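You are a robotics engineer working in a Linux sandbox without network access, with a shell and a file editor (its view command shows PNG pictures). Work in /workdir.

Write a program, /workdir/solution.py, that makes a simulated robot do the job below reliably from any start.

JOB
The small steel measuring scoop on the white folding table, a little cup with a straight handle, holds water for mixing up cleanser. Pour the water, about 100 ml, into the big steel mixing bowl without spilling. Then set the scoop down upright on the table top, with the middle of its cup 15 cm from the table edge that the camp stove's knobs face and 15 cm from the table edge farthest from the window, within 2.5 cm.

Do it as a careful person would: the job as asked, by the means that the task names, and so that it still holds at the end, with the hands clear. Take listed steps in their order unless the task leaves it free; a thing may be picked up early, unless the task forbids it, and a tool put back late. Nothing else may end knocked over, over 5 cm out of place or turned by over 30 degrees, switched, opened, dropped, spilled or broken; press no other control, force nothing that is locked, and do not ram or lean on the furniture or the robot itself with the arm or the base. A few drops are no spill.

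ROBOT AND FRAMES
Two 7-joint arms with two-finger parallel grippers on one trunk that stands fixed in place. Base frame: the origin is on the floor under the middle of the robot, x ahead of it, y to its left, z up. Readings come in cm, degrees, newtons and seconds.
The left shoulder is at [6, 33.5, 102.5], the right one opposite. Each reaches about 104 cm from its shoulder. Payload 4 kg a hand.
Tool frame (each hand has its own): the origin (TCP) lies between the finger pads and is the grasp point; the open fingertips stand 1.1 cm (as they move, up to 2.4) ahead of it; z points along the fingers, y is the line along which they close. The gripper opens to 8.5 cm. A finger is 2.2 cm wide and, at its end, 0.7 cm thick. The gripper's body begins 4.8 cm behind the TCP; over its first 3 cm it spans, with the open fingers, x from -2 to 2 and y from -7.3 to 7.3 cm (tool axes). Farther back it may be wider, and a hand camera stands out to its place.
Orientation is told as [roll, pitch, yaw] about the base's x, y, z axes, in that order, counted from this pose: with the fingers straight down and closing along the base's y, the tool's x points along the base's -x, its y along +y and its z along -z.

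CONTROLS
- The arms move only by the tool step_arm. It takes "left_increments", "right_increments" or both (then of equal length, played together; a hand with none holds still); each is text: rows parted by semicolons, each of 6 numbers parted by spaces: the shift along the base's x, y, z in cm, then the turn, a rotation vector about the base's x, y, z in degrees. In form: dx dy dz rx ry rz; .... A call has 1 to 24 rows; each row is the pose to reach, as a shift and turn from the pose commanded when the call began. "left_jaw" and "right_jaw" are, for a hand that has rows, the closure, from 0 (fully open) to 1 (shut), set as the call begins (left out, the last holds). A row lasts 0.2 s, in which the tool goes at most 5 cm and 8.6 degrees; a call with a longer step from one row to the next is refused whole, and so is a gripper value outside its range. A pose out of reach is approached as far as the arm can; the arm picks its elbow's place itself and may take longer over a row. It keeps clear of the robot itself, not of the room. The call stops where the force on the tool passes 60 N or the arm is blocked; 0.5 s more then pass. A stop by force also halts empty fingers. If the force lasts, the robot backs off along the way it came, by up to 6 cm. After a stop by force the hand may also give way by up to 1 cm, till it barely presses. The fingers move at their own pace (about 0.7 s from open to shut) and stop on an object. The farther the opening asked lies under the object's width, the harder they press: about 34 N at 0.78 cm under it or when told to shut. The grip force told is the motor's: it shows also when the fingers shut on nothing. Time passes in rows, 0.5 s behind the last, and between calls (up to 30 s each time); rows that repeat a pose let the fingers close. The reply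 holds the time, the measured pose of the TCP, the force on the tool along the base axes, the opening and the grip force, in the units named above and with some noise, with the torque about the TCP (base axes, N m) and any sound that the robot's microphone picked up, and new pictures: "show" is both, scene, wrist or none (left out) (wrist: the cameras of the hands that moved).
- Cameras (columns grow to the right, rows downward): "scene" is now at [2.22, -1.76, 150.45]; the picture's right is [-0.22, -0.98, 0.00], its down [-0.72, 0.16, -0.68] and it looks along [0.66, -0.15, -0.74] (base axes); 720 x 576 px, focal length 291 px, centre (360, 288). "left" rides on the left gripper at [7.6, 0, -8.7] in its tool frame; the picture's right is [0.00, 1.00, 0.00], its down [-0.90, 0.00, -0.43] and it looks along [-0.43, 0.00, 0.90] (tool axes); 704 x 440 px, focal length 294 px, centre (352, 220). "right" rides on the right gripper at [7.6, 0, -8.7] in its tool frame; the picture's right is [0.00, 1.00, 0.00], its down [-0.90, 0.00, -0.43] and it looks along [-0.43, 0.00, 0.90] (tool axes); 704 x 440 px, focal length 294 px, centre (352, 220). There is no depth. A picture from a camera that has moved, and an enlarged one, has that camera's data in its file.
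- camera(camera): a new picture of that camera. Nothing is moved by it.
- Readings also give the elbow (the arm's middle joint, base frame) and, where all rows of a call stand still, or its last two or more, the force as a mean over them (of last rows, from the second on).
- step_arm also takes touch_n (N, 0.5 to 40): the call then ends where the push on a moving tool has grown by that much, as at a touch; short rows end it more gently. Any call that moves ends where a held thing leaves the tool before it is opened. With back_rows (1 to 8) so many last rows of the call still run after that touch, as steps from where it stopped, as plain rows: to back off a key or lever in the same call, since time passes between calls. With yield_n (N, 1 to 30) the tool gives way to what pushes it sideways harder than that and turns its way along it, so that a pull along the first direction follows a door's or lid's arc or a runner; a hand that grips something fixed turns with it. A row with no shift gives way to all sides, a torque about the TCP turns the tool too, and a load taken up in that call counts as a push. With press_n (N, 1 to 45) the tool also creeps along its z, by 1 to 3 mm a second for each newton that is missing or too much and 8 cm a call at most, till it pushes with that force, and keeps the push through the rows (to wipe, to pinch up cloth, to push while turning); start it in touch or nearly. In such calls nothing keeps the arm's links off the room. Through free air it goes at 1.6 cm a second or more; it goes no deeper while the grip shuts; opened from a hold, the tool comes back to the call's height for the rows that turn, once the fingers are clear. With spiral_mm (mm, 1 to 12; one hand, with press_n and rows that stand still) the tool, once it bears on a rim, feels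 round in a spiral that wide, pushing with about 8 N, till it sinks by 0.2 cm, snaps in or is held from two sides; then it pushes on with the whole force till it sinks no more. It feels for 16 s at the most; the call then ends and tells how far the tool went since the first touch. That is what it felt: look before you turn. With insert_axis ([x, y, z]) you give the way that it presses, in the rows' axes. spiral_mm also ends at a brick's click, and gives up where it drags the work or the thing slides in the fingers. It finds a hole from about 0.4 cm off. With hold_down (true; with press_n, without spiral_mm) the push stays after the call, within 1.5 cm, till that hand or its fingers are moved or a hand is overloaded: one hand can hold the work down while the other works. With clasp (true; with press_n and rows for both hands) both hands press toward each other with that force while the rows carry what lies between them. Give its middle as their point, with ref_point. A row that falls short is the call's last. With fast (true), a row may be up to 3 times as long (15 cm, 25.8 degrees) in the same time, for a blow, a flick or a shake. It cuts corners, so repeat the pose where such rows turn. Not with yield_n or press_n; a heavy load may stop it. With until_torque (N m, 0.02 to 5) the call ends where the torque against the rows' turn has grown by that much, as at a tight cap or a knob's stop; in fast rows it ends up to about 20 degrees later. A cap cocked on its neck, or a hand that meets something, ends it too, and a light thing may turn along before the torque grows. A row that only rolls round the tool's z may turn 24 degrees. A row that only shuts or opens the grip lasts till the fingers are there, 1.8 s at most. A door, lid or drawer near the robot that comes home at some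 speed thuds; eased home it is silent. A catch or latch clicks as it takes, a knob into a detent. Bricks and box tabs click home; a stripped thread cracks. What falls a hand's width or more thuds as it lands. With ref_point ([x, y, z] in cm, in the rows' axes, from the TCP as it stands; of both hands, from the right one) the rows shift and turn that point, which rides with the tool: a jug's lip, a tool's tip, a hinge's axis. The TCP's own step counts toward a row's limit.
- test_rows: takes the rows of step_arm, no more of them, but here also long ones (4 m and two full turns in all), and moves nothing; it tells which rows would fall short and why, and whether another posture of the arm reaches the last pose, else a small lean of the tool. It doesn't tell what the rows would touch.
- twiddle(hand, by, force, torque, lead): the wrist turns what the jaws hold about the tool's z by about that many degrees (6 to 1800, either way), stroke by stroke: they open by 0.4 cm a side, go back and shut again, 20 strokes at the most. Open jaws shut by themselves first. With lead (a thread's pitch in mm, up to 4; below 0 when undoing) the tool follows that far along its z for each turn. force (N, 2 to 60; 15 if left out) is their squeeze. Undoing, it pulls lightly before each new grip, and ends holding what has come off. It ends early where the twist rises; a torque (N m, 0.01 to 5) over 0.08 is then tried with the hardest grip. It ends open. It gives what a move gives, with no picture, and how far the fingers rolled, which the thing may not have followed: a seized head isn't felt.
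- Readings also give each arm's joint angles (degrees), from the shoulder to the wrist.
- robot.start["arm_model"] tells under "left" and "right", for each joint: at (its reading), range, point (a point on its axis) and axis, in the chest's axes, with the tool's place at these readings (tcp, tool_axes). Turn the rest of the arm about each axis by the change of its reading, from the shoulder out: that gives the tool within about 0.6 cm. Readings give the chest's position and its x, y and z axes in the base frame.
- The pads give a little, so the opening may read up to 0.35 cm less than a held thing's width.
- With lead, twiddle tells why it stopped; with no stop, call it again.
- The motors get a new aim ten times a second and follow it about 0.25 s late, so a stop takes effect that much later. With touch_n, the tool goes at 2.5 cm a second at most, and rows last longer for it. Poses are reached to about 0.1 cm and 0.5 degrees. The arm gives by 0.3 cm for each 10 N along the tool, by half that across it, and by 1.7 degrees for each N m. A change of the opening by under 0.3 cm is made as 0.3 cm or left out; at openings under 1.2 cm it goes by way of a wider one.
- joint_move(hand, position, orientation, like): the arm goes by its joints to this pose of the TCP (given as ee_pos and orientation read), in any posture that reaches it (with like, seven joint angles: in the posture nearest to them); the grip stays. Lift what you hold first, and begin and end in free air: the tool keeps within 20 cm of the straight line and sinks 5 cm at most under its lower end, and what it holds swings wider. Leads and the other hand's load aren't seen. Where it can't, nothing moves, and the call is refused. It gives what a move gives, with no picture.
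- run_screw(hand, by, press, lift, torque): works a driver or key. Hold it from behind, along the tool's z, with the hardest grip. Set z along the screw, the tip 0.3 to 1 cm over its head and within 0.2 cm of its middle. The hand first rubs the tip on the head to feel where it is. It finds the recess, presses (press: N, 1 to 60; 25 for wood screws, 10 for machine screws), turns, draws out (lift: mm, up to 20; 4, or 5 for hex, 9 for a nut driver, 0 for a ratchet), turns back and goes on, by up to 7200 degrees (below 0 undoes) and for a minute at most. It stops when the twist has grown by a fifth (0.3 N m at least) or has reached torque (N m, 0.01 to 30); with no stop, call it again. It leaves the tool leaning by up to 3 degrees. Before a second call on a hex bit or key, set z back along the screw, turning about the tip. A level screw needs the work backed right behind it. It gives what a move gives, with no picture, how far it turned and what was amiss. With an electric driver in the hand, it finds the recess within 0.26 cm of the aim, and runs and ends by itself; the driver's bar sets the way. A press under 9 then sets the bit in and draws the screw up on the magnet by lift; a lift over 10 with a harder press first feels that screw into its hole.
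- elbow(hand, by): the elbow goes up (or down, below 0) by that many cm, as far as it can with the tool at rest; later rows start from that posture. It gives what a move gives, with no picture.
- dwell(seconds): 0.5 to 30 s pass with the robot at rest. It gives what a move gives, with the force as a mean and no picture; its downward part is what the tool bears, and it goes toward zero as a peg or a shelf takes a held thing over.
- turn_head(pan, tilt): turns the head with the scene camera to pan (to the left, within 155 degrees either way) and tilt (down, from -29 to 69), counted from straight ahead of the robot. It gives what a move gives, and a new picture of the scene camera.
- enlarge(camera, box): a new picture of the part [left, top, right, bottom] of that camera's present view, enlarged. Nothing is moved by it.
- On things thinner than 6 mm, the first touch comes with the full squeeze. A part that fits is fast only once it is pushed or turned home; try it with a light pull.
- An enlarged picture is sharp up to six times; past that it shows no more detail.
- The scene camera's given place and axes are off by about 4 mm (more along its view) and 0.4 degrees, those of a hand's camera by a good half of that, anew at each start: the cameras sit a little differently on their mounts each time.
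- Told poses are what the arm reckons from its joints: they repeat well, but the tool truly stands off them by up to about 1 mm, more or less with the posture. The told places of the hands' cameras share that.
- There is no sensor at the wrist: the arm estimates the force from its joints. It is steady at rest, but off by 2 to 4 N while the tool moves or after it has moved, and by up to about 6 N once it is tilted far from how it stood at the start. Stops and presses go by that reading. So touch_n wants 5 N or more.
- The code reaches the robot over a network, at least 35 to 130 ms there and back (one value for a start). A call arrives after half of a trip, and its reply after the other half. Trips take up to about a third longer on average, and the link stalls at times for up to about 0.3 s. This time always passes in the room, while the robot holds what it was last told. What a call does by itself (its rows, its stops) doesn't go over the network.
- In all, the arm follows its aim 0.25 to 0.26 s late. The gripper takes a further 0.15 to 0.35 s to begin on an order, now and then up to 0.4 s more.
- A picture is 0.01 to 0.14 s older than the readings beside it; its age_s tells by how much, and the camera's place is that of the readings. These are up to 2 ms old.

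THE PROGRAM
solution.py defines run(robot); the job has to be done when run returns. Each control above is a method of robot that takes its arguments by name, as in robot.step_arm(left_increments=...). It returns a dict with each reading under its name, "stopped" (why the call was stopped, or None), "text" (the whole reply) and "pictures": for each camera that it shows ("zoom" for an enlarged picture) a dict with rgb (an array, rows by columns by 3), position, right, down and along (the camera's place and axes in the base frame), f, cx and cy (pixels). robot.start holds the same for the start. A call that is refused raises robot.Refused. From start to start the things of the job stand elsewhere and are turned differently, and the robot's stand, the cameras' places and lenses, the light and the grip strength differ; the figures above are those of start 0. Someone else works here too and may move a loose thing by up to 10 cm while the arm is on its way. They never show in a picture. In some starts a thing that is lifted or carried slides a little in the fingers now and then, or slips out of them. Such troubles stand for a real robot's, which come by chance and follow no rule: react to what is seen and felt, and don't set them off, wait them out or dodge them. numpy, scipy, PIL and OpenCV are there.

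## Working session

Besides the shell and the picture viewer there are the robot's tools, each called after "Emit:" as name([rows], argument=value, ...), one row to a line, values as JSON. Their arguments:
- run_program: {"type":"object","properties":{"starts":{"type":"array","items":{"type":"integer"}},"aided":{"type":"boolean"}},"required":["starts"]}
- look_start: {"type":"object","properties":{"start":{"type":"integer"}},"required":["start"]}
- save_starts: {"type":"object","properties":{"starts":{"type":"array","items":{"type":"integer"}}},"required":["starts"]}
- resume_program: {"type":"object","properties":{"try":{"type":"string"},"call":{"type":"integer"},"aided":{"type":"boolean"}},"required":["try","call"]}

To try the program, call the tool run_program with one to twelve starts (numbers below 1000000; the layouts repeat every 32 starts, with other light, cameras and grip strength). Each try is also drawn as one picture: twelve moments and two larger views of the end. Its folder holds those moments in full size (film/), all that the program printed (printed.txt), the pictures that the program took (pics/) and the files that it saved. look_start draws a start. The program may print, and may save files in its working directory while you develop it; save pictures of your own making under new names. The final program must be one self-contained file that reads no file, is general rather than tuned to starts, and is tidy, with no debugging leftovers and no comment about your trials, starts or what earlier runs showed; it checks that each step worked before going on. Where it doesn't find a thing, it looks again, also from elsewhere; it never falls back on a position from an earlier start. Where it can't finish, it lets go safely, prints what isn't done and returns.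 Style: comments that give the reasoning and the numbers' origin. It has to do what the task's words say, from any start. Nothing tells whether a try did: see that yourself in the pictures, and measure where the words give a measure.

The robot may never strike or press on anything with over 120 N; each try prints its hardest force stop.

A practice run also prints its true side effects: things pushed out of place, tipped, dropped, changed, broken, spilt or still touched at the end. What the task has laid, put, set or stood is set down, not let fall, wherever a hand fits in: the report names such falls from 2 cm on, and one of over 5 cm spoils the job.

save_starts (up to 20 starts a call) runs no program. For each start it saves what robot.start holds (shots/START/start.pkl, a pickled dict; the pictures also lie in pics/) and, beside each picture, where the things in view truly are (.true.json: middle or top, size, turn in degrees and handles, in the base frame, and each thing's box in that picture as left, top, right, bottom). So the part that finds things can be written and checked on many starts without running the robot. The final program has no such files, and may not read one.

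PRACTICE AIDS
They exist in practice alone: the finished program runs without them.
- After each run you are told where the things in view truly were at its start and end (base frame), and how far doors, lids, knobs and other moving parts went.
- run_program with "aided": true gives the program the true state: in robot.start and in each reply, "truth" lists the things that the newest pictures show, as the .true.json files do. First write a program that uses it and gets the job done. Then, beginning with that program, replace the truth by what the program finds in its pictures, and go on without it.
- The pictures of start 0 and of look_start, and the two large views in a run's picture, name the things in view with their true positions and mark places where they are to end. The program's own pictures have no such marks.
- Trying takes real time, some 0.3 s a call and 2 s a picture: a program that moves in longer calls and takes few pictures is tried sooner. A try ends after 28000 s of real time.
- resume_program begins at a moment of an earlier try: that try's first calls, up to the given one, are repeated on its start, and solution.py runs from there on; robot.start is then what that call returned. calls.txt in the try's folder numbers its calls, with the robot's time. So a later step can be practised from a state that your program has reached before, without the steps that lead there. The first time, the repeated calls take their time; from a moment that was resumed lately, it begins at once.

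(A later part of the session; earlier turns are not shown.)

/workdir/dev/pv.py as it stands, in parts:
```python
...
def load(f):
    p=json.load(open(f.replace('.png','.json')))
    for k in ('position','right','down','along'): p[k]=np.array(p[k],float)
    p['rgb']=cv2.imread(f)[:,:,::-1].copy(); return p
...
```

View /workdir/dev/m1.png

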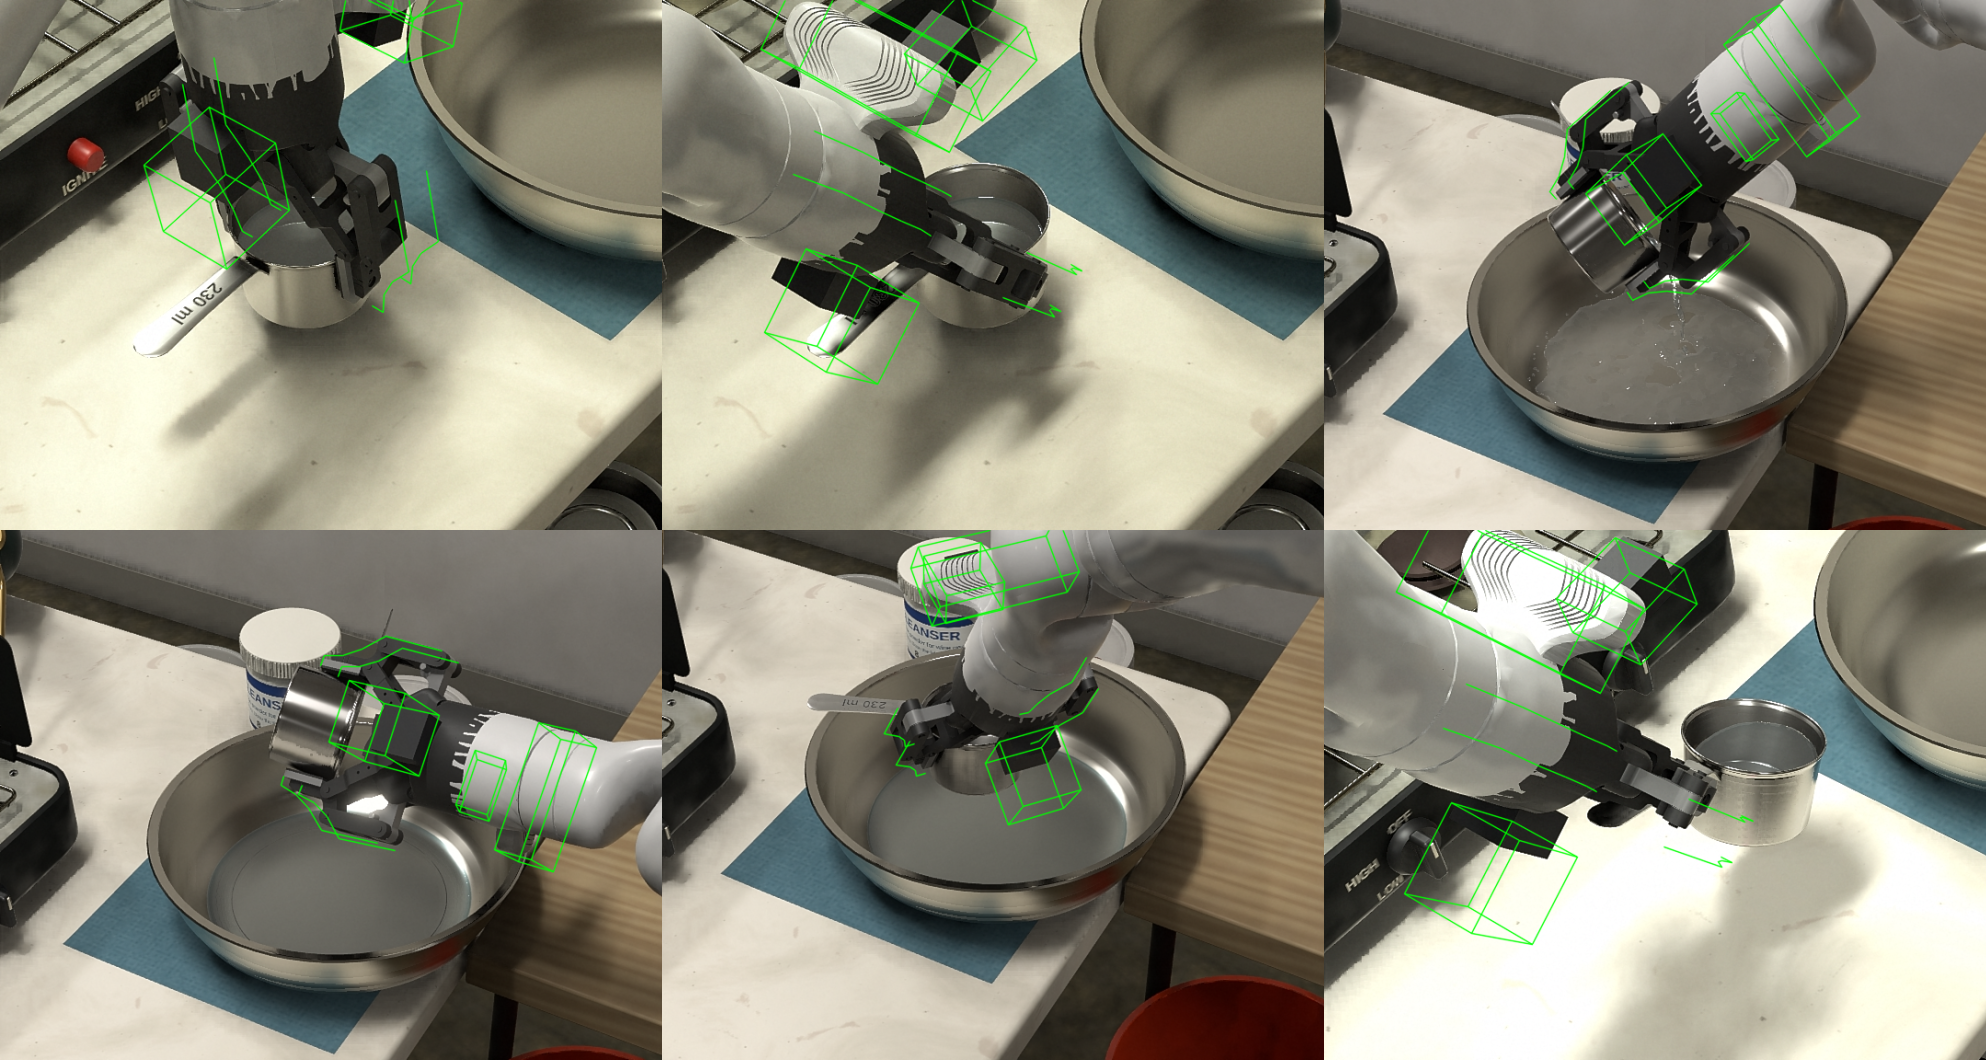

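```bash
cd /workdir; cat > dev/tab.py <<'E'
import numpy as np, cv2
from scipy import ndimage as ndi
UP=np.array([0,0,1.])
TABLE_Z=74.
def heading(az): return np.array([np.cos(np.radians(az)),np.sin(np.radians(az)),0.])
def project(pic,pts):
    d=np.asarray(pts,float)-pic['position']; depth=np.maximum(d@pic['along'],1e-3)
    return np.stack([pic['cx']+pic['f']*(d@pic['right'])/depth,pic['cy']+pic['f']*(d@pic['down'])/depth],-1)-0.5
def sample(pic,image,pts):
    uv=np.clip(project(pic,pts),-10,3000).astype(np.float32)
    flat=uv.reshape(-1,uv.shape[-2],2)
    out=cv2.remap(image,flat[...,0],flat[...,1],cv2.INTER_LINEAR,borderMode=cv2.BORDER_CONSTANT,borderValue=[np.nan]*3)
    return out.reshape(uv.shape[:-1]+image.shape[2:])
def whiteness(pic,blur):
    return np.log(cv2.GaussianBlur(pic['rgb'].min(2).astype(np.float32),(0,0),blur)+15)
def rough_corner(pic):
    img=whiteness(pic,1.0)
    g=np.arange(-45,100,1.0)
    best=(0,None,None)
    for az in np.arange(-90,1,3.):
        u,v=heading(az),heading(az+90)
        W=sample(pic,img,g[:,None,None]*u+g[None,:,None]*v+TABLE_Z*UP)
        legs=[]
        for A in (W,W.T):
            step=np.zeros_like(A)
            step[:,3:-3]=np.minimum(A[:,4:-2],A[:,6:])-np.maximum(A[:,2:-4],A[:,:-6])
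            c=np.cumsum(np.clip(np.nan_to_num(step),-.3,.8),0)
            leg=np.zeros_like(A); leg[:-28]=(c[28:]-c[3:-25])/25
            legs.append(leg)
        s=np.minimum(legs[0],legs[1].T)
        i,j=np.unravel_index(s.argmax(),s.shape)
        if s[i,j]>best[0]: best=(s[i,j],g[i]*u+g[j]*v+TABLE_Z*UP,az)
    return best
def fine_corner(pic,corner,az):
    img=whiteness(pic,0.8)
    for reach in (5,2,1):
        u,v=heading(az),heading(az+90)
        off=np.arange(-reach,reach,0.05)
        rows,rhs,which=[],[],[]
        for k,(along,inward,length,sign) in enumerate(((u,v,45,1),(v,u,30,-1))):
            st=np.arange(4,length,1.)
            P=sample(pic,np.exp(img),corner+st[:,None,None]*along+off[None,:,None]*inward)
            D=np.nan_to_num(P[:,8:]-P[:,:-8])
            for s,d in zip(st,D):
                if d.max()>30:
                    rows.append([k==1,k==0,sign*s]); rhs.append(off[d.argmax()+4]); which.append(k)
        A,b,which=np.array(rows,float),np.array(rhs),np.array(which)
        w=np.ones(len(b))
        for it in range(12):
            x=np.linalg.lstsq(A*w[:,None],b*w,rcond=None)[0]
            res=A@x-b; w=1/np.sqrt(1+(res/max(0.1,0.6**it))**4)
        corner=corner+x[0]*u+x[1]*v; az+=np.degrees(x[2])
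    good=abs(res)<0.3
    return corner,az,(good&(which==0)).sum(),(good&(which==1)).sum()
if __name__=='__main__':
    import pickle,glob,json,time
    for s in range(20):
        st=pickle.load(open(f'shots/{s}/start.pkl','rb'))
        T={t['name']:t for f in glob.glob(f'shots/{s}/pics/*.true.json') for t in json.load(open(f))['things']}
        ref=np.array(T['glass pot lid']['centre'])-[75.9,34.5,103.9]+[28.3,14.2,74] if 'glass pot lid' in T else np.zeros(3)
        o=''
        for cam in ('scene','left','right'):
            t=time.time(); sc,c,az=rough_corner(st['pictures'][cam]); t=time.time()-t
            try: c2,az2,n1,n2=fine_corner(st['pictures'][cam],c,az)
            except Exception as e: c2,az2,n1,n2=c,0,0,0
            o+=' | %s %.2f %s %d -> %s %.1f %d %d'%(cam[0],sc,np.round(c-ref,0)[:2],az,np.round(c2-ref,1)[:2],az2,n1,n2)
        print(s,o,round(t,2))
E
python3 dev/tab.py
```

```text
0  | s 0.80 [-1. -1.] -45 -> [-0.7 -1.2] -45.1 37 26 | l 0.80 [1. 1.] -45 -> [-0.4  0.6] -45.1 41 26 | r 0.42 [ 38. -32.] -57 -> [ 40.7 -30.8] -59.7 5 12 0.07
1  | s 0.80 [-1. -2.] -42 -> [ 0.2 -0.2] -45.1 38 24 | l 0.80 [-1.  1.] -48 -> [-0.6 -0.1] -45.2 41 26 | r 0.80 [-1.  0.] -45 -> [-0.6 -0.2] -44.7 41 26 0.07
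2  | s 0.80 [-2. -1.] -45 -> [-0.5  0.1] -45.2 41 26 | l 0.63 [-1. -1.] -45 -> [-0.3  0.4] -45.2 39 24 | r 0.65 [-1. -1.] -45 -> [-1.1  0.5] -46.9 24 18 0.06
3  | s 0.80 [-1.  1.] -45 -> [-0.8 -0.8] -42.7 21 17 | l 0.80 [-1.  1.] -45 -> [-0.5  0.1] -45.2 41 26 | r 0.80 [-1. -0.] -45 -> [-1.5 -0.1] -45.1 33 26 0.07
4  | s 0.80 [-1.  0.] -48 -> [-0.3  0. ] -45.1 40 26 | l 0.74 [0. 0.] -45 -> [-0.7  0.4] -45.2 41 26 | r 0.71 [-1.  0.] -48 -> [-0.2 -0.1] -44.9 40 26 0.06
5  | s 0.80 [-2. -2.] -45 -> [-1.3 -2. ] -42.9 20 16 | l 0.54 [-0. -0.] -45 -> [-0.5 -0.4] -44.7 39 24 | r 0.75 [-1. -1.] -45 -> [-0.8 -1. ] -45.1 41 26 0.06
6  | s 0.80 [-2. -1.] -45 -> [-0.3 -0.2] -45.0 41 20 | l 0.80 [-0.  1.] -48 -> [-0.3 -0.2] -45.1 41 26 | r 0.41 [ 28. -23.] -81 -> [ 31.5 -20. ] -96.0 6 11 0.06
7  | s 0.80 [-2. -1.] -45 -> [-1.1 -1.6] -42.6 20 17 | l 0.74 [ 0. -0.] -45 -> [-0.5  0.2] -45.2 39 26 | r 0.36 [ 27. -22.] -75 -> [ 29.6 -26.5] -68.6 2 10 0.07
8  | s 0.80 [-1.  0.] -45 -> [-0.3  0.2] -45.2 39 22 | l 0.80 [-1.  0.] -45 -> [-0.2 -0.1] -45.1 41 26 | r 0.80 [-1.  0.] -45 -> [-0.5  0. ] -44.8 41 26 0.07
9  | s 0.80 [-0. -2.] -42 -> [ 0.1 -0. ] -44.8 41 26 | l 0.76 [0. 0.] -45 -> [-0.6  0.1] -45.1 41 26 | r 0.72 [ 0. -1.] -45 -> [-0.1 -0.4] -45.0 41 26 0.07
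10  | s 0.80 [-2. -2.] -42 -> [-1.2 -1. ] -42.9 24 16 | l 0.64 [-0. -2.] -42 -> [-0.5 -0. ] -45.1 39 24 | r 0.64 [-1. -1.] -45 -> [-1.2 -1.4] -43.0 23 16 0.05
11  | s 0.80 [-1.  1.] -45 -> [0.3 0.7] -44.8 38 26 | l 0.79 [-1.  1.] -48 -> [-0.7  0.1] -45.1 41 26 | r 0.61 [-1. -1.] -45 -> [-1.4 -1. ] -45.1 39 26 0.05
12  | s 0.80 [-1.  2.] -48 -> [-0.2  0.9] -44.4 41 26 | l 0.80 [-1.  1.] -48 -> [-0.7  0. ] -44.9 41 26 | r 0.80 [-1.  0.] -45 -> [-0.6  0.3] -44.7 41 26 0.07
13  | s 0.80 [-2.  0.] -48 -> [-0.3 -0.6] -44.8 41 26 | l 0.80 [-1.  1.] -45 -> [-0.5  0.3] -45.0 41 26 | r 0.80 [-1. -1.] -45 -> [ 0.2 -0.8] -45.2 41 26 0.06
14  | s 0.80 [-2.  0.] -48 -> [-1.6 -1.6] -43.1 22 16 | l 0.76 [-0. -1.] -42 -> [-0.1  0.3] -45.0 41 26 | r 0.45 [-1. -1.] -48 -> [-0.5 -0.3] -45.0 40 23 0.06
15  | s 0.80 [-2. -0.] -48 -> [-0.9 -0.6] -44.8 41 26 | l 0.80 [-1. -1.] -45 -> [-0.3 -0.2] -45.3 41 26 | r 0.79 [-1. -1.] -45 -> [-1.6 -2.1] -42.2 16 14 0.07
16  | s 0.80 [-2.  0.] -48 -> [-1.7 -1.2] -45.1 33 26 | l 0.79 [-1.  1.] -45 -> [-0.8  0. ] -45.0 41 26 | r 0.54 [-1. -1.] -45 -> [-1.6 -0.9] -44.9 39 25 0.05
17  | s 0.80 [-1. -2.] -42 -> [-0.5 -0.1] -44.8 41 26 | l 0.80 [ 0. -1.] -42 -> [0.  0.3] -45.1 41 26 | r 0.76 [0. 0.] -45 -> [-0.4  0.1] -45.1 35 26 0.06
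18  | s 0.80 [33. 14.] -48 -> [34.1 13.6] -45.0 41 25 | l 0.80 [34. 14.] -45 -> [34.8 14.1] -45.0 41 26 | r 0.78 [34. 15.] -48 -> [34.7 14.1] -44.7 41 25 0.05
19  | s 0.80 [-1. -0.] -45 -> [-0.9 -1.3] -42.7 25 14 | l 0.80 [-1.  1.] -48 -> [-0.7  0.1] -45.3 41 26 | r 0.80 [-1. -1.] -45 -> [-1.1 -1.4] -45.0 40 26 0.06
```

```bash
cd /workdir && ls -la . dev runs && cat dev/lib0.py && cat solution.py | tail -80
```

```text
.:
total 36
drwxr-xr-x  7 agent agent 4096 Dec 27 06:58 .
drwxr-xr-x 22 root  root  4096 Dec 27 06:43 ..
drwxr-xr-x  2 agent agent 4096 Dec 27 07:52 dev
drwxr-xr-x  2 agent agent 4096 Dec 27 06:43 pics
drwxr-xr-x  9 agent agent 4096 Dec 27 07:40 runs
drwxr-xr-x 22 agent agent 4096 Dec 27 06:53 shots
-rw-r--r--  1 agent agent 6041 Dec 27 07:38 solution.py
drwxr-xr-x  3 agent agent 4096 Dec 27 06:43 start0

dev:
total 5068
drwxr-xr-x 2 agent agent    4096 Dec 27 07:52 .
drwxr-xr-x 7 agent agent    4096 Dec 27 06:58 ..
-rw-r--r-- 1 agent agent    4044 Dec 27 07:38 lib0.py
-rw-r--r-- 1 agent agent 2728127 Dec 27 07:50 m1.png
-rw-r--r-- 1 agent agent 2424662 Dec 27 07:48 m2.png
-rw-r--r-- 1 agent agent     747 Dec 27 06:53 mont.py
-rw-r--r-- 1 agent agent    1474 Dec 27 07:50 ov.py
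-rw-r--r-- 1 agent agent     691 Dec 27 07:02 pv.py
-rw-r--r-- 1 agent agent     878 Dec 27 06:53 summ.py
-rw-r--r-- 1 agent agent    3360 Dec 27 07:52 tab.py

runs:
total 36
drwxr-xr-x 9 agent agent 4096 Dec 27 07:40 .
drwxr-xr-x 7 agent agent 4096 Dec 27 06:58 ..
drwxr-xr-x 3 agent agent 4096 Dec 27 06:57 002_start8
drwxr-xr-x 4 agent agent 4096 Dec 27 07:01 003_start0
drwxr-xr-x 4 agent agent 4096 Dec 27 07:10 004_start0
drwxr-xr-x 4 agent agent 4096 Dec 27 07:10 004_start12
drwxr-xr-x 4 agent agent 4096 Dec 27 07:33 005_start12
drwxr-xr-x 4 agent agent 4096 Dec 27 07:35 005_start16
drwxr-xr-x 4 agent agent 4096 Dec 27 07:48 006_start8
import numpy as np, pickle, time
from scipy.spatial.transform import Rotation as Rot, Slerp
VERB=True
R0=np.diag([-1.,1,-1]); Z=np.array([0,0,1.])
def rot(axis,deg): 
    a=np.asarray(axis,float); return Rot.from_rotvec(a/np.linalg.norm(a)*np.radians(deg)).as_matrix()
def hdir(az): return np.array([np.cos(np.radians(az)),np.sin(np.radians(az)),0])
def toolR(az,alpha):
    h=hdir(az); a=np.radians(alpha)
    z=np.cos(a)*h-np.sin(a)*Z; x=np.sin(a)*h+np.cos(a)*Z
    return np.column_stack([x,np.cross(z,x),z])
class Arm:
    def __init__(s,robot,hand):
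        s.r=robot; s.h=hand; s.last=robot.start; s.sync(robot.start)
    def meas(s,rep=None):
        rep=rep or s.last
        return np.array(rep[s.h+'_ee_pos']), Rot.from_euler('xyz',rep[s.h+'_orientation'],degrees=True).as_matrix()@R0
    def sync(s,rep): s.p,s.R=s.meas(rep)
    def text(s,poses):
        return '; '.join(' '.join('%.3f'%v for v in (*(p-s.p),*Rot.from_matrix(R@s.R.T).as_rotvec(degrees=True))) for p,R in poses)
    def play(s,poses,jaw=None,**kw):
        for i in range(0,len(poses),24):
            ch=poses[i:i+24]
            a={s.h+'_increments':s.text(ch)}
            if jaw is not None: a[s.h+'_jaw']=jaw
            k=dict(kw)
            if i+24<len(poses): k.pop('show',None)
            s.last=rep=s.r.step_arm(**a,**k)
            s.p,s.R=ch[-1]
            p,R=s.meas()
            if VERB: print('t',rep['t'],s.h,'err',np.round(p-s.p,2),np.round(Rot.from_matrix(R@s.R.T).as_rotvec(degrees=True),1),'w',rep[s.h+'_gripper_width'],'gf',rep[s.h+'_grasp_force'],'F',rep[s.h+'_force'],'T',rep[s.h+'_wrist_torque'],'q',rep[s.h+'_joint angles'],rep['stopped'])
            if rep['stopped']: s.sync(rep); break
        return rep
    def line(s,p,R=None,step=3.,turn=7.,n=None):
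        R=s.R if R is None else R; p=np.asarray(p,float)
        w=Rot.from_matrix(R@s.R.T).as_rotvec()
        n=n or int(max(2,np.ceil(1.57*np.linalg.norm(p-s.p)/step),np.ceil(1.57*np.degrees(np.linalg.norm(w))/turn)))
        return [(s.p+(p-s.p)*f,Rot.from_rotvec(w*f).as_matrix()@s.R) for f in (1-np.cos(np.pi*np.arange(1,n+1)/n))/2]
    def go(s,p,R=None,step=3.,turn=7.,n=None,**kw): return s.play(s.line(p,R,step,turn,n),**kw)
def thing(rep,name):
    t=rep['truth']
    if isinstance(t,dict): t=t.get('things',t)
    return next((x for x in t if x['name']==name),None)
def proj(pic,P):
    d=np.asarray(P,float)-pic['position']; z=d@pic['along']
    return np.stack([pic['cx']+pic['f']*(d@pic['right'])/z,pic['cy']+pic['f']*(d@pic['down'])/z],-1)
def zoom(robot,cam,pic,P,half):
    u,v=proj(pic,P); H,W=pic['rgb'].shape[:2]
    hv=half*H/W
    u=np.clip(u,half,W-half); v=np.clip(v,hv,H-hv)
    r=robot.enlarge(camera=cam,box=[int(u-half),int(v-hv),int(u+half),int(v+hv)])
    z=r['pictures']['zoom']; print('zoom',z['rgb'].shape,z['f'],z['cx'],z['cy'],z['along'],[int(u-half),int(v-hv),int(u+half),int(v+hv)])
    return r
def az_of(v): return np.degrees(np.arctan2(v[1],v[0]))
def wrap(a): return (a+180)%360-180
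def pour_pose(al,off,phi,th,yaw,lip):
    """off: TCP in cup frame (origin rim centre)"""
    d=hdir(phi); Rc=rot(Z,yaw)@rot(np.cross(Z,d),th)
    c=lip-Rc@(3.9*d)
    return c+Rc@off, Rc@toolR(0,al)
def pour_path(al,off,phi,psi0,psi1,lipxy,ths,way=0):
    zt=pour_pose(al,off,phi,105,0,np.zeros(3))[1][:,2]
    a=az_of(zt)
    if way>0 and a>0: a-=360
    if way<0 and a<0: a+=360
    y1=psi1-a
    out=[]
    for th in ths:
        z=np.interp(th,[0,35,70,105],[89,88,86.5,87])
        out.append(pour_pose(al,off,phi,th,psi0+(y1-psi0)*th/105,np.array([*lipxy,z])))
    return out
def inhand(A,rep):
    c=thing(rep,'measuring cup'); b=thing(rep,'steel mixing bowl')
    if not c: print('   no cup'); return
    p,R=A.meas(rep)
    print('   cup',c['centre'],c['yaw'],'tilt',c['tilt'],c['foot_top_z'],'in hand',np.round(R.T@(np.array(c['centre'])-p),1),np.round(R.T@(np.array(c['handles'][0])-p),1),'elbow',rep[A.h+'_elbow'],'bowl',b and b['centre'],{k:v for k,v in c.items() if k not in ('name','centre','yaw','tilt','foot_top_z','size','handles')})
    def go(s,p,R=None,step=3.,turn=7.,n=None,**kw): return s.play(s.line(p,R,step,turn,n),**kw)
def thing(rep,name):
    t=rep['truth']
    if isinstance(t,dict): t=t.get('things',t)
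    return next((x for x in t if x['name']==name),None)
def proj(pic,P):
    d=np.asarray(P,float)-pic['position']; z=d@pic['along']
    return np.stack([pic['cx']+pic['f']*(d@pic['right'])/z,pic['cy']+pic['f']*(d@pic['down'])/z],-1)
def zoom(robot,cam,pic,P,half):
    u,v=proj(pic,P); H,W=pic['rgb'].shape[:2]
    hv=half*H/W
    u=np.clip(u,half,W-half); v=np.clip(v,hv,H-hv)
    r=robot.enlarge(camera=cam,box=[int(u-half),int(v-hv),int(u+half),int(v+hv)])
    z=r['pictures']['zoom']; print('zoom',z['rgb'].shape,z['f'],z['cx'],z['cy'],z['along'],[int(u-half),int(v-hv),int(u+half),int(v+hv)])
    return r
def az_of(v): return np.degrees(np.arctan2(v[1],v[0]))
def wrap(a): return (a+180)%360-180
def pour_pose(al,off,phi,th,yaw,lip):
    """off: TCP in cup frame (origin rim centre)"""
    d=hdir(phi); Rc=rot(Z,yaw)@rot(np.cross(Z,d),th)
    c=lip-Rc@(3.9*d)
    return c+Rc@off, Rc@toolR(0,al)
def pour_path(al,off,phi,psi0,psi1,lipxy,ths,way=0):
    zt=pour_pose(al,off,phi,105,0,np.zeros(3))[1][:,2]
    a=az_of(zt)
    if way>0 and a>0: a-=360
    if way<0 and a<0: a+=360
    y1=psi1-a
    out=[]
    for th in ths:
        z=np.interp(th,[0,35,70,105],[89,88,86.5,87])
        out.append(pour_pose(al,off,phi,th,psi0+(y1-psi0)*th/105,np.array([*lipxy,z])))
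    return out
def inhand(A,rep):
    c=thing(rep,'measuring cup'); b=thing(rep,'steel mixing bowl')
    if not c: print('   no cup'); return
    p,R=A.meas(rep)
    print('   cup',c['centre'],c['yaw'],'tilt',c['tilt'],c['foot_top_z'],'in hand',np.round(R.T@(np.array(c['centre'])-p),1),np.round(R.T@(np.array(c['handles'][0])-p),1),'elbow',rep[A.h+'_elbow'],'bowl',b and b['centre'],{k:v for k,v in c.items() if k not in ('name','centre','yaw','tilt','foot_top_z','size','handles')})
def run(robot):
    st=robot.start
    L=Arm(robot,'left'); A=Arm(robot,'right')
    L.go([30,48,118])
    A.go([45,-12,105],rot(Z,-100)@R0)
    rep=A.go([48,-5,100],toolR(45,65),show='wrist')
    c=thing(rep,'measuring cup'); b=thing(rep,'steel mixing bowl')
    h=hdir(c['yaw']-180)
    cup=np.array(c['centre'])+4.3*h; cup[2]=79.2
    bowl=np.array(b['centre'])
    psi,al=75,55
    R=toolR(psi,al); off=np.array([-0.3,0,-2.0]); g=cup+rot(Z,psi)@off
    inhand(A,A.go(g+7*Z,R,show='wrist'))
    inhand(A,A.go(g,R,step=1,touch_n=8,show='both'))
    inhand(A,A.play([(A.p,A.R)]*2,jaw=1.0,show='wrist'))
    inhand(A,A.go(g+2*Z,R,step=0.6))
    inhand(A,A.go(g+10*Z,R,step=1.5))
    sh=az_of(bowl-np.array([6,-33.5,0]))
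    P=pour_path(al,off,-45,sh,sh,bowl[:2],[0])
    inhand(A,A.go(*P[0],step=2.5,turn=5,show='both'))
    ths=np.arange(0,106,7.5)
    for phi,way in ((-60,0),(-45,0),(-30,0),(-15,0),(-15,1),(30,0),(45,0)):
        for d1 in (-30,0,30,50):
            P=pour_path(al,off,phi,sh,sh+d1,bowl[:2],ths,way)
            print(phi,way,d1,robot.test_rows(right_increments=A.text(P))['text'])
    ths=np.arange(1.5,105.1,1.5)
    P=pour_path(al,off,-45,sh,sh+30,bowl[:2],ths)
    for i in range(0,70,10):
        rep=A.play(P[i:i+10],show='both'); inhand(A,rep)
        if i in (30,40,60): zoom(robot,'scene',rep['pictures']['scene'],[*bowl[:2],85],80)
    inhand(A,robot.dwell(seconds=2))
    B=P[::-2]+pour_path(al,off,-45,sh,sh+30,bowl[:2],[0])
    inhand(A,A.play(B,show='both'))
    zoom(robot,'scene',A.last['pictures']['scene'],[*bowl[:2],78],80)
    goal=np.array([49.5,14.2,79.2])+np.array(thing(st,'glass pot lid')['centre'])*[1,1,0]-[75.9,34.5,0]
    g=goal+rot(Z,psi)@off
    inhand(A,A.go(g+10*Z,R,show='wrist'))
    inhand(A,A.go(g+1*Z,R,step=1.5))
    inhand(A,A.go(g-0.1*Z,R,step=0.3,touch_n=6,show='wrist'))
    inhand(A,A.play([(A.p,A.R)]*2,jaw=0))
    inhand(A,A.go(g+15*Z,R,step=1.5,show='both'))
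    zoom(robot,'scene',A.last['pictures']['scene'],[*bowl[:2],78],80)
```

```bash
cd /workdir && cat dev/tab.py dev/pv.py dev/ov.py dev/summ.py dev/mont.py; nproc; free -g
```

```text
import numpy as np, cv2
from scipy import ndimage as ndi
UP=np.array([0,0,1.])
TABLE_Z=74.
def heading(az): return np.array([np.cos(np.radians(az)),np.sin(np.radians(az)),0.])
def project(pic,pts):
    d=np.asarray(pts,float)-pic['position']; depth=np.maximum(d@pic['along'],1e-3)
    return np.stack([pic['cx']+pic['f']*(d@pic['right'])/depth,pic['cy']+pic['f']*(d@pic['down'])/depth],-1)-0.5
def sample(pic,image,pts):
    uv=np.clip(project(pic,pts),-10,3000).astype(np.float32)
    flat=uv.reshape(-1,uv.shape[-2],2)
    out=cv2.remap(image,flat[...,0],flat[...,1],cv2.INTER_LINEAR,borderMode=cv2.BORDER_CONSTANT,borderValue=[np.nan]*3)
    return out.reshape(uv.shape[:-1]+image.shape[2:])
def whiteness(pic,blur):
    return np.log(cv2.GaussianBlur(pic['rgb'].min(2).astype(np.float32),(0,0),blur)+15)
def rough_corner(pic):
    img=whiteness(pic,1.0)
    g=np.arange(-45,100,1.0)
    best=(0,None,None)
    for az in np.arange(-90,1,3.):
        u,v=heading(az),heading(az+90)
        W=sample(pic,img,g[:,None,None]*u+g[None,:,None]*v+TABLE_Z*UP)
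        legs=[]
        for A in (W,W.T):
            step=np.zeros_like(A)
            step[:,3:-3]=np.minimum(A[:,4:-2],A[:,6:])-np.maximum(A[:,2:-4],A[:,:-6])
            c=np.cumsum(np.clip(np.nan_to_num(step),-.3,.8),0)
            leg=np.zeros_like(A); leg[:-28]=(c[28:]-c[3:-25])/25
            legs.append(leg)
        s=np.minimum(legs[0],legs[1].T)
        i,j=np.unravel_index(s.argmax(),s.shape)
        if s[i,j]>best[0]: best=(s[i,j],g[i]*u+g[j]*v+TABLE_Z*UP,az)
    return best
def fine_corner(pic,corner,az):
    img=whiteness(pic,0.8)
    for reach in (5,2,1):
        u,v=heading(az),heading(az+90)
        off=np.arange(-reach,reach,0.05)
        rows,rhs,which=[],[],[]
        for k,(along,inward,length,sign) in enumerate(((u,v,45,1),(v,u,30,-1))):
            st=np.arange(4,length,1.)
            P=sample(pic,np.exp(img),corner+st[:,None,None]*along+off[None,:,None]*inward)
            D=np.nan_to_num(P[:,8:]-P[:,:-8])
            for s,d in zip(st,D):
                if d.max()>30:
                    rows.append([k==1,k==0,sign*s]); rhs.append(off[d.argmax()+4]); which.append(k)
        A,b,which=np.array(rows,float),np.array(rhs),np.array(which)
        w=np.ones(len(b))
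        for it in range(12):
            x=np.linalg.lstsq(A*w[:,None],b*w,rcond=None)[0]
            res=A@x-b; w=1/np.sqrt(1+(res/max(0.1,0.6**it))**4)
        corner=corner+x[0]*u+x[1]*v; az+=np.degrees(x[2])
    good=abs(res)<0.3
    return corner,az,(good&(which==0)).sum(),(good&(which==1)).sum()
if __name__=='__main__':
    import pickle,glob,json,time
    for s in range(20):
        st=pickle.load(open(f'shots/{s}/start.pkl','rb'))
        T={t['name']:t for f in glob.glob(f'shots/{s}/pics/*.true.json') for t in json.load(open(f))['things']}
        ref=np.array(T['glass pot lid']['centre'])-[75.9,34.5,103.9]+[28.3,14.2,74] if 'glass pot lid' in T else np.zeros(3)
        o=''
        for cam in ('scene','left','right'):
            t=time.time(); sc,c,az=rough_corner(st['pictures'][cam]); t=time.time()-t
            try: c2,az2,n1,n2=fine_corner(st['pictures'][cam],c,az)
            except Exception as e: c2,az2,n1,n2=c,0,0,0
            o+=' | %s %.2f %s %d -> %s %.1f %d %d'%(cam[0],sc,np.round(c-ref,0)[:2],az,np.round(c2-ref,1)[:2],az2,n1,n2)
        print(s,o,round(t,2))
import json, cv2, numpy as np
def load(f):
    p=json.load(open(f.replace('.png','.json')))
    for k in ('position','right','down','along'): p[k]=np.array(p[k],float)
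    p['rgb']=cv2.imread(f)[:,:,::-1].copy(); return p
def proj(pic,P):
    d=np.asarray(P,float)-pic['position']; z=d@pic['along']
    return np.stack([pic['cx']+pic['f']*(d@pic['right'])/z,pic['cy']+pic['f']*(d@pic['down'])/z],-1)
def rect(pic,o,a,b,ra,rb,res):
    A=np.arange(ra[0],ra[1],res); B=np.arange(rb[0],rb[1],res)
    P=np.asarray(o,float)+A[None,:,None]*np.asarray(a)+B[:,None,None]*np.asarray(b)
    uv=(proj(pic,P)-0.5).astype(np.float32)
    return cv2.remap(pic['rgb'],uv[...,0],uv[...,1],cv2.INTER_CUBIC)
import sys; sys.path.insert(0,'dev')
from pv import *
from mont import mont
import itertools
def toolpose(p):
    r,d,a=p['right'],p['down'],p['along']
    C=np.array([[0,1,0],[-.903,0,-.4293],[-.4293,0,.903]]).T
    R=np.column_stack([r,d,a])@C.T
    return p['position']-R@np.array([7.53,0,-8.7]),R
def box(c,ax,h):
    V=np.array([np.array(c)+np.array(ax).T@(np.array(s)*h) for s in itertools.product((-1,1),repeat=3)])
    return [(V[i],V[j]) for i in range(8) for j in range(i) if bin(i^j).count('1')==1]
I=np.eye(3)
segs=[]
for s in (1,-1):
    o=[(4.26,1.1),(5.0,1.1),(5.3,-0.5),(6.0,-2),(7.3,-3.7),(7.0,-8.7)]
    for x in (1.2,-1.2):
        segs+=[((x,s*a[0],a[1]),(x,s*b[0],b[1])) for a,b in zip(o,o[1:])]
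segs+=box((8.1,0,-9.8),[[.903,0,.43],[0,1,0],[-.43,0,.903]],(2.1,2.1,1.2))
segs+=box((-6,0,-9.5),I,(2.3,2.1,2.3))
segs+=box((5.8,0,-16.5),I,(2,4.7,1.5))
out=[]
for run,zs,hs,dz in (('005_start12','246','244_left',2),('005_start12','273','271_left',2),('006_start8','046','045_right',0),('006_start8','051','050_right',0),('006_start8','056','055_right',0),('003_start0','017','016_left',0)):
    z=load(f'runs/{run}/pics/{zs}_zoom.png'); p,R=toolpose(load(f'runs/{run}/pics/{hs}.png')); p=p+[0,0,dz]
    im=z['rgb'][:,:,::-1].copy()
    for a,b in segs:
        q=proj(z,np.array([p+R@np.array(a),p+R@np.array(b)])).astype(int); cv2.line(im,tuple(map(int,q[0])),tuple(map(int,q[1])),(0,255,0),1,cv2.LINE_AA)
    out.append(im)
mont(out,'dev/m1.png',3,0.92)
import pickle, json, glob, os, numpy as np
for d in sorted(glob.glob('shots/*'), key=lambda s:int(s.split('/')[1])):
    s=pickle.load(open(d+'/start.pkl','rb'))
    T={}
    for f in glob.glob(d+'/pics/*.true.json'):
        for t in json.load(open(f))['things']: T[t['name']]=t
    c=T.get('measuring cup'); b=T.get('steel mixing bowl'); k=T.get('left burner knob')
    print(d.split('/')[1], 'cup',c and (c['centre'],c['yaw'],c['size'],c['handles'],c['foot_top_z']),'bowl',b and (b['centre'],b['size'],b['yaw']),'knob',k and (k['centre'],k['axis']))
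    print('     L',s['left_ee_pos'],s['left_orientation'],'R',s['right_ee_pos'],s['right_orientation'],'head',s['head pan, tilt'],s['pictures']['scene']['position'],s['pictures']['scene']['f'],s['pictures']['left']['f'],s['chest position'], [n for n in T if n not in('measuring cup','steel mixing bowl','left burner knob')])
import sys, cv2, numpy as np
def mont(files,out,cols=3,scale=1.0,labels=None):
    ims=[cv2.imread(f) if isinstance(f,str) else f for f in files]
    ims=[cv2.resize(i,None,fx=scale,fy=scale,interpolation=cv2.INTER_AREA if scale<1 else cv2.INTER_CUBIC) for i in ims]
    h=max(i.shape[0] for i in ims); w=max(i.shape[1] for i in ims)
    rows=(len(ims)+cols-1)//cols
    M=np.zeros((rows*h,cols*w,3),np.uint8)
    for n,i in enumerate(ims):
        r,c=divmod(n,cols); M[r*h:r*h+i.shape[0],c*w:c*w+i.shape[1]]=i
        if labels: cv2.putText(M,str(labels[n]),(c*w+5,r*h+22),0,0.7,(0,255,255),2)
    cv2.imwrite(out,M)
if __name__=='__main__':
    mont(sys.argv[4:],sys.argv[1],int(sys.argv[2]),float(sys.argv[3]),[f[-28:] for f in sys.argv[4:]])
2
               total        used        free      shared  buff/cache   available
Mem:               3           0           3           0           0           3
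Swap:              0           0           0
```

View /workdir/start0/pics/000_scene.png

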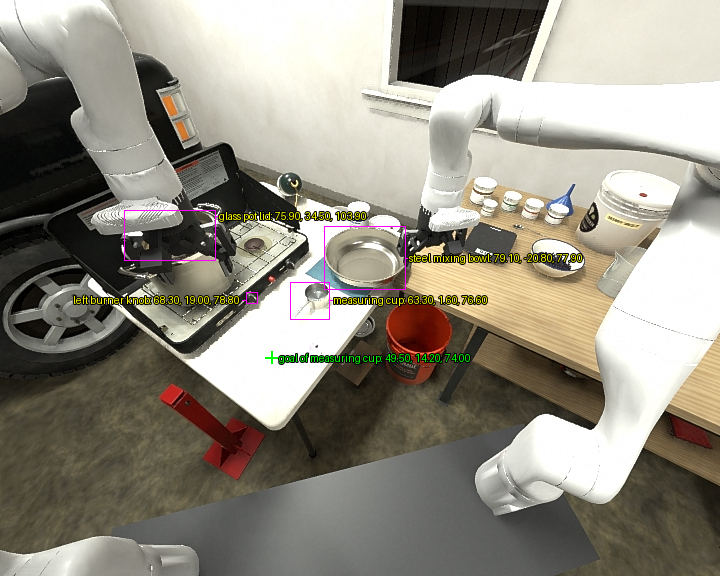

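```bash
cd /workdir && ls runs/006_start8 runs/006_start8/pics | head -100; python3 dev/summ.py | grep cup | cut -c1-200
```

```text
runs/006_start8:
calls.txt
film
film.png
pics
printed.txt
solution.py

runs/006_start8/pics:
000_left.json
000_left.png
000_right.json
000_right.png
000_scene.json
000_scene.png
005_right.json
005_right.png
006_right.json
006_right.png
008_right.json
008_right.png
008_scene.json
008_scene.png
009_right.json
009_right.png
013_right.json
013_right.png
013_scene.json
013_scene.png
042_right.json
042_right.png
042_scene.json
042_scene.png
043_right.json
043_right.png
043_scene.json
043_scene.png
044_right.json
044_right.png
044_scene.json
044_scene.png
045_right.json
045_right.png
045_scene.json
045_scene.png
046_zoom.json
046_zoom.png
047_right.json
047_right.png
047_scene.json
047_scene.png
048_zoom.json
048_zoom.png
049_right.json
049_right.png
049_scene.json
049_scene.png
050_right.json
050_right.png
050_scene.json
050_scene.png
051_zoom.json
051_zoom.png
055_right.json
055_right.png
055_scene.json
055_scene.png
056_zoom.json
056_zoom.png
057_right.json
057_right.png
060_right.json
060_right.png
063_right.json
063_right.png
063_scene.json
063_scene.png
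064_zoom.json
064_zoom.png
0 cup ([63.3, 1.6, 76.6], 135.0, [16.5, 7.8, 5.2], [[59.9, 5.0, 79.0]], [74.0, 79.2]) bowl ([79.1, -20.8, 77.9], [28.6, 28.6, 7.6], -45.0) knob ([68.3, 19.0, 78.8], [-0.71, -0.71, 0.0])
1 cup ([64.5, 10.4, 76.6], 135.0, [16.5, 7.8, 5.2], [[61.0, 13.8, 79.0]], [74.0, 79.2]) bowl ([84.2, -19.7, 77.9], [28.6, 28.6, 7.6], 49.0) knob ([71.8, 15.4, 78.8], [-0.71, -0.71, 0.0])
2 cup ([39.4, 14.5, 76.6], 135.0, [16.5, 7.8, 5.2], [[35.9, 18.0, 79.0]], [74.0, 79.2]) bowl ([72.1, -11.3, 77.9], [28.6, 28.6, 7.6], -35.0) knob ([64.8, 22.5, 78.8], [-0.71, -0.71, 0.0])
3 cup ([51.7, 10.5, 76.6], 135.0, [16.5, 7.8, 5.2], [[48.3, 13.9, 79.0]], [74.0, 79.2]) bowl ([79.1, -20.8, 77.9], [28.6, 28.6, 7.6], -45.0) knob ([68.3, 19.0, 78.8], [-0.71, -0.71, 0.0])
4 cup ([47.7, 4.8, 76.6], 135.0, [16.5, 7.8, 5.2], [[44.3, 8.2, 79.0]], [74.0, 79.2]) bowl ([70.4, -19.7, 77.9], [28.6, 28.6, 7.6], -141.0) knob ([64.8, 15.4, 78.8], [-0.71, -0.71, 0.0])
5 cup ([42.0, 11.0, 76.6], 135.0, [16.5, 7.8, 5.2], [[38.6, 14.4, 79.0]], [74.0, 79.2]) bowl ([71.5, -12.9, 77.9], [28.6, 28.6, 7.6], -42.0) knob ([68.3, 19.0, 78.8], [-0.71, -0.71, 0.0])
6 cup ([57.8, -5.5, 76.6], 135.0, [16.5, 7.8, 5.2], [[54.4, -2.0, 79.0]], [74.0, 79.2]) bowl ([78.1, -24.1, 77.9], [28.6, 28.6, 7.6], -38.0) knob ([68.3, 11.9, 78.8], [-0.71, -0.71, 0.0])
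7 cup ([53.4, -5.8, 76.6], 135.0, [16.5, 7.8, 5.2], [[49.9, -2.4, 79.0]], [74.0, 79.2]) bowl ([75.6, -17.3, 77.9], [28.6, 28.6, 7.6], -45.0) knob ([64.8, 22.5, 78.8], [-0.71, -0.71, 0.0])
8 cup ([71.4, 9.2, 76.6], 135.0, [16.5, 7.8, 5.2], [[68.0, 12.7, 79.0]], [74.0, 79.2]) bowl ([82.7, -24.4, 77.9], [28.6, 28.6, 7.6], -45.0) knob ([71.8, 15.4, 78.8], [-0.71, -0.71, 0.0])
9 cup ([55.5, -5.4, 76.6], 135.0, [16.5, 7.8, 5.2], [[52.0, -2.0, 79.0]], [74.0, 79.2]) bowl ([77.0, -21.5, 77.9], [28.6, 28.6, 7.6], -44.0) knob ([64.8, 15.4, 78.8], [-0.71, -0.71, 0.0])
10 cup ([65.7, 1.6, 76.6], 135.0, [16.5, 7.8, 5.2], [[62.3, 5.0, 79.0]], [74.0, 79.2]) bowl ([75.6, -24.4, 77.9], [28.6, 28.6, 7.6], -45.0) knob ([64.8, 15.4, 78.8], [-0.71, -0.71, 0.0])
11 cup ([52.4, 12.6, 76.6], 135.0, [16.5, 7.8, 5.2], [[48.9, 16.0, 79.0]], [74.0, 79.2]) bowl ([75.5, -17.2, 77.9], [28.6, 28.6, 7.6], -50.0) knob ([68.3, 19.0, 78.8], [-0.71, -0.71, 0.0])
12 cup ([70.7, 2.0, 76.6], 135.0, [16.5, 7.8, 5.2], [[67.2, 5.4, 79.0]], [74.0, 79.2]) bowl ([86.2, -20.9, 77.9], [28.6, 28.6, 7.6], -45.0) knob ([75.4, 18.9, 78.8], [-0.71, -0.71, 0.0])
13 cup ([58.8, -0.4, 76.6], 135.0, [16.5, 7.8, 5.2], [[55.4, 3.1, 79.0]], [74.0, 79.2]) bowl ([79.1, -13.8, 77.9], [28.6, 28.6, 7.6], -45.0) knob ([68.3, 26.0, 78.8], [-0.71, -0.71, 0.0])
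14 cup ([60.4, 13.0, 76.6], 135.0, [16.5, 7.8, 5.2], [[57.0, 16.4, 79.0]], [74.0, 79.2]) bowl ([72.9, -11.5, 77.9], [28.6, 28.6, 7.6], 134.0) knob ([64.8, 22.5, 78.8], [-0.71, -0.71, 0.0])
15 cup ([70.6, 1.7, 76.6], 135.0, [16.5, 7.8, 5.2], [[67.2, 5.1, 79.0]], [74.0, 79.2]) bowl ([86.2, -20.8, 77.9], [28.6, 28.6, 7.6], -45.0) knob ([75.4, 19.0, 78.8], [-0.71, -0.71, 0.0])
16 cup ([56.7, 0.6, 76.6], 135.0, [16.5, 7.8, 5.2], [[53.2, 4.1, 79.0]], [74.0, 79.2]) bowl ([79.1, -20.8, 77.9], [28.6, 28.6, 7.6], -45.0) knob ([68.3, 19.0, 78.8], [-0.71, -0.71, 0.0])
17 cup ([56.8, 13.4, 76.6], 135.0, [16.5, 7.8, 5.2], [[53.3, 16.9, 79.0]], [74.0, 79.2]) bowl ([75.6, -24.4, 77.9], [28.6, 28.6, 7.6], -45.0) knob ([64.8, 15.4, 78.8], [-0.71, -0.71, 0.0])
18 cup ([45.7, 12.7, 76.6], 135.0, [16.5, 7.8, 5.2], [[42.3, 16.1, 79.0]], [74.0, 79.2]) bowl ([81.3, -15.7, 77.9], [28.6, 28.6, 7.6], -55.0) knob None
19 cup ([57.0, 10.7, 76.6], 135.0, [16.5, 7.8, 5.2], [[53.5, 14.1, 79.0]], [74.0, 79.2]) bowl ([79.1, -20.8, 77.9], [28.6, 28.6, 7.6], -45.0) knob ([68.3, 19.0, 78.8], [-0.71, -0.71, 0.0])
```

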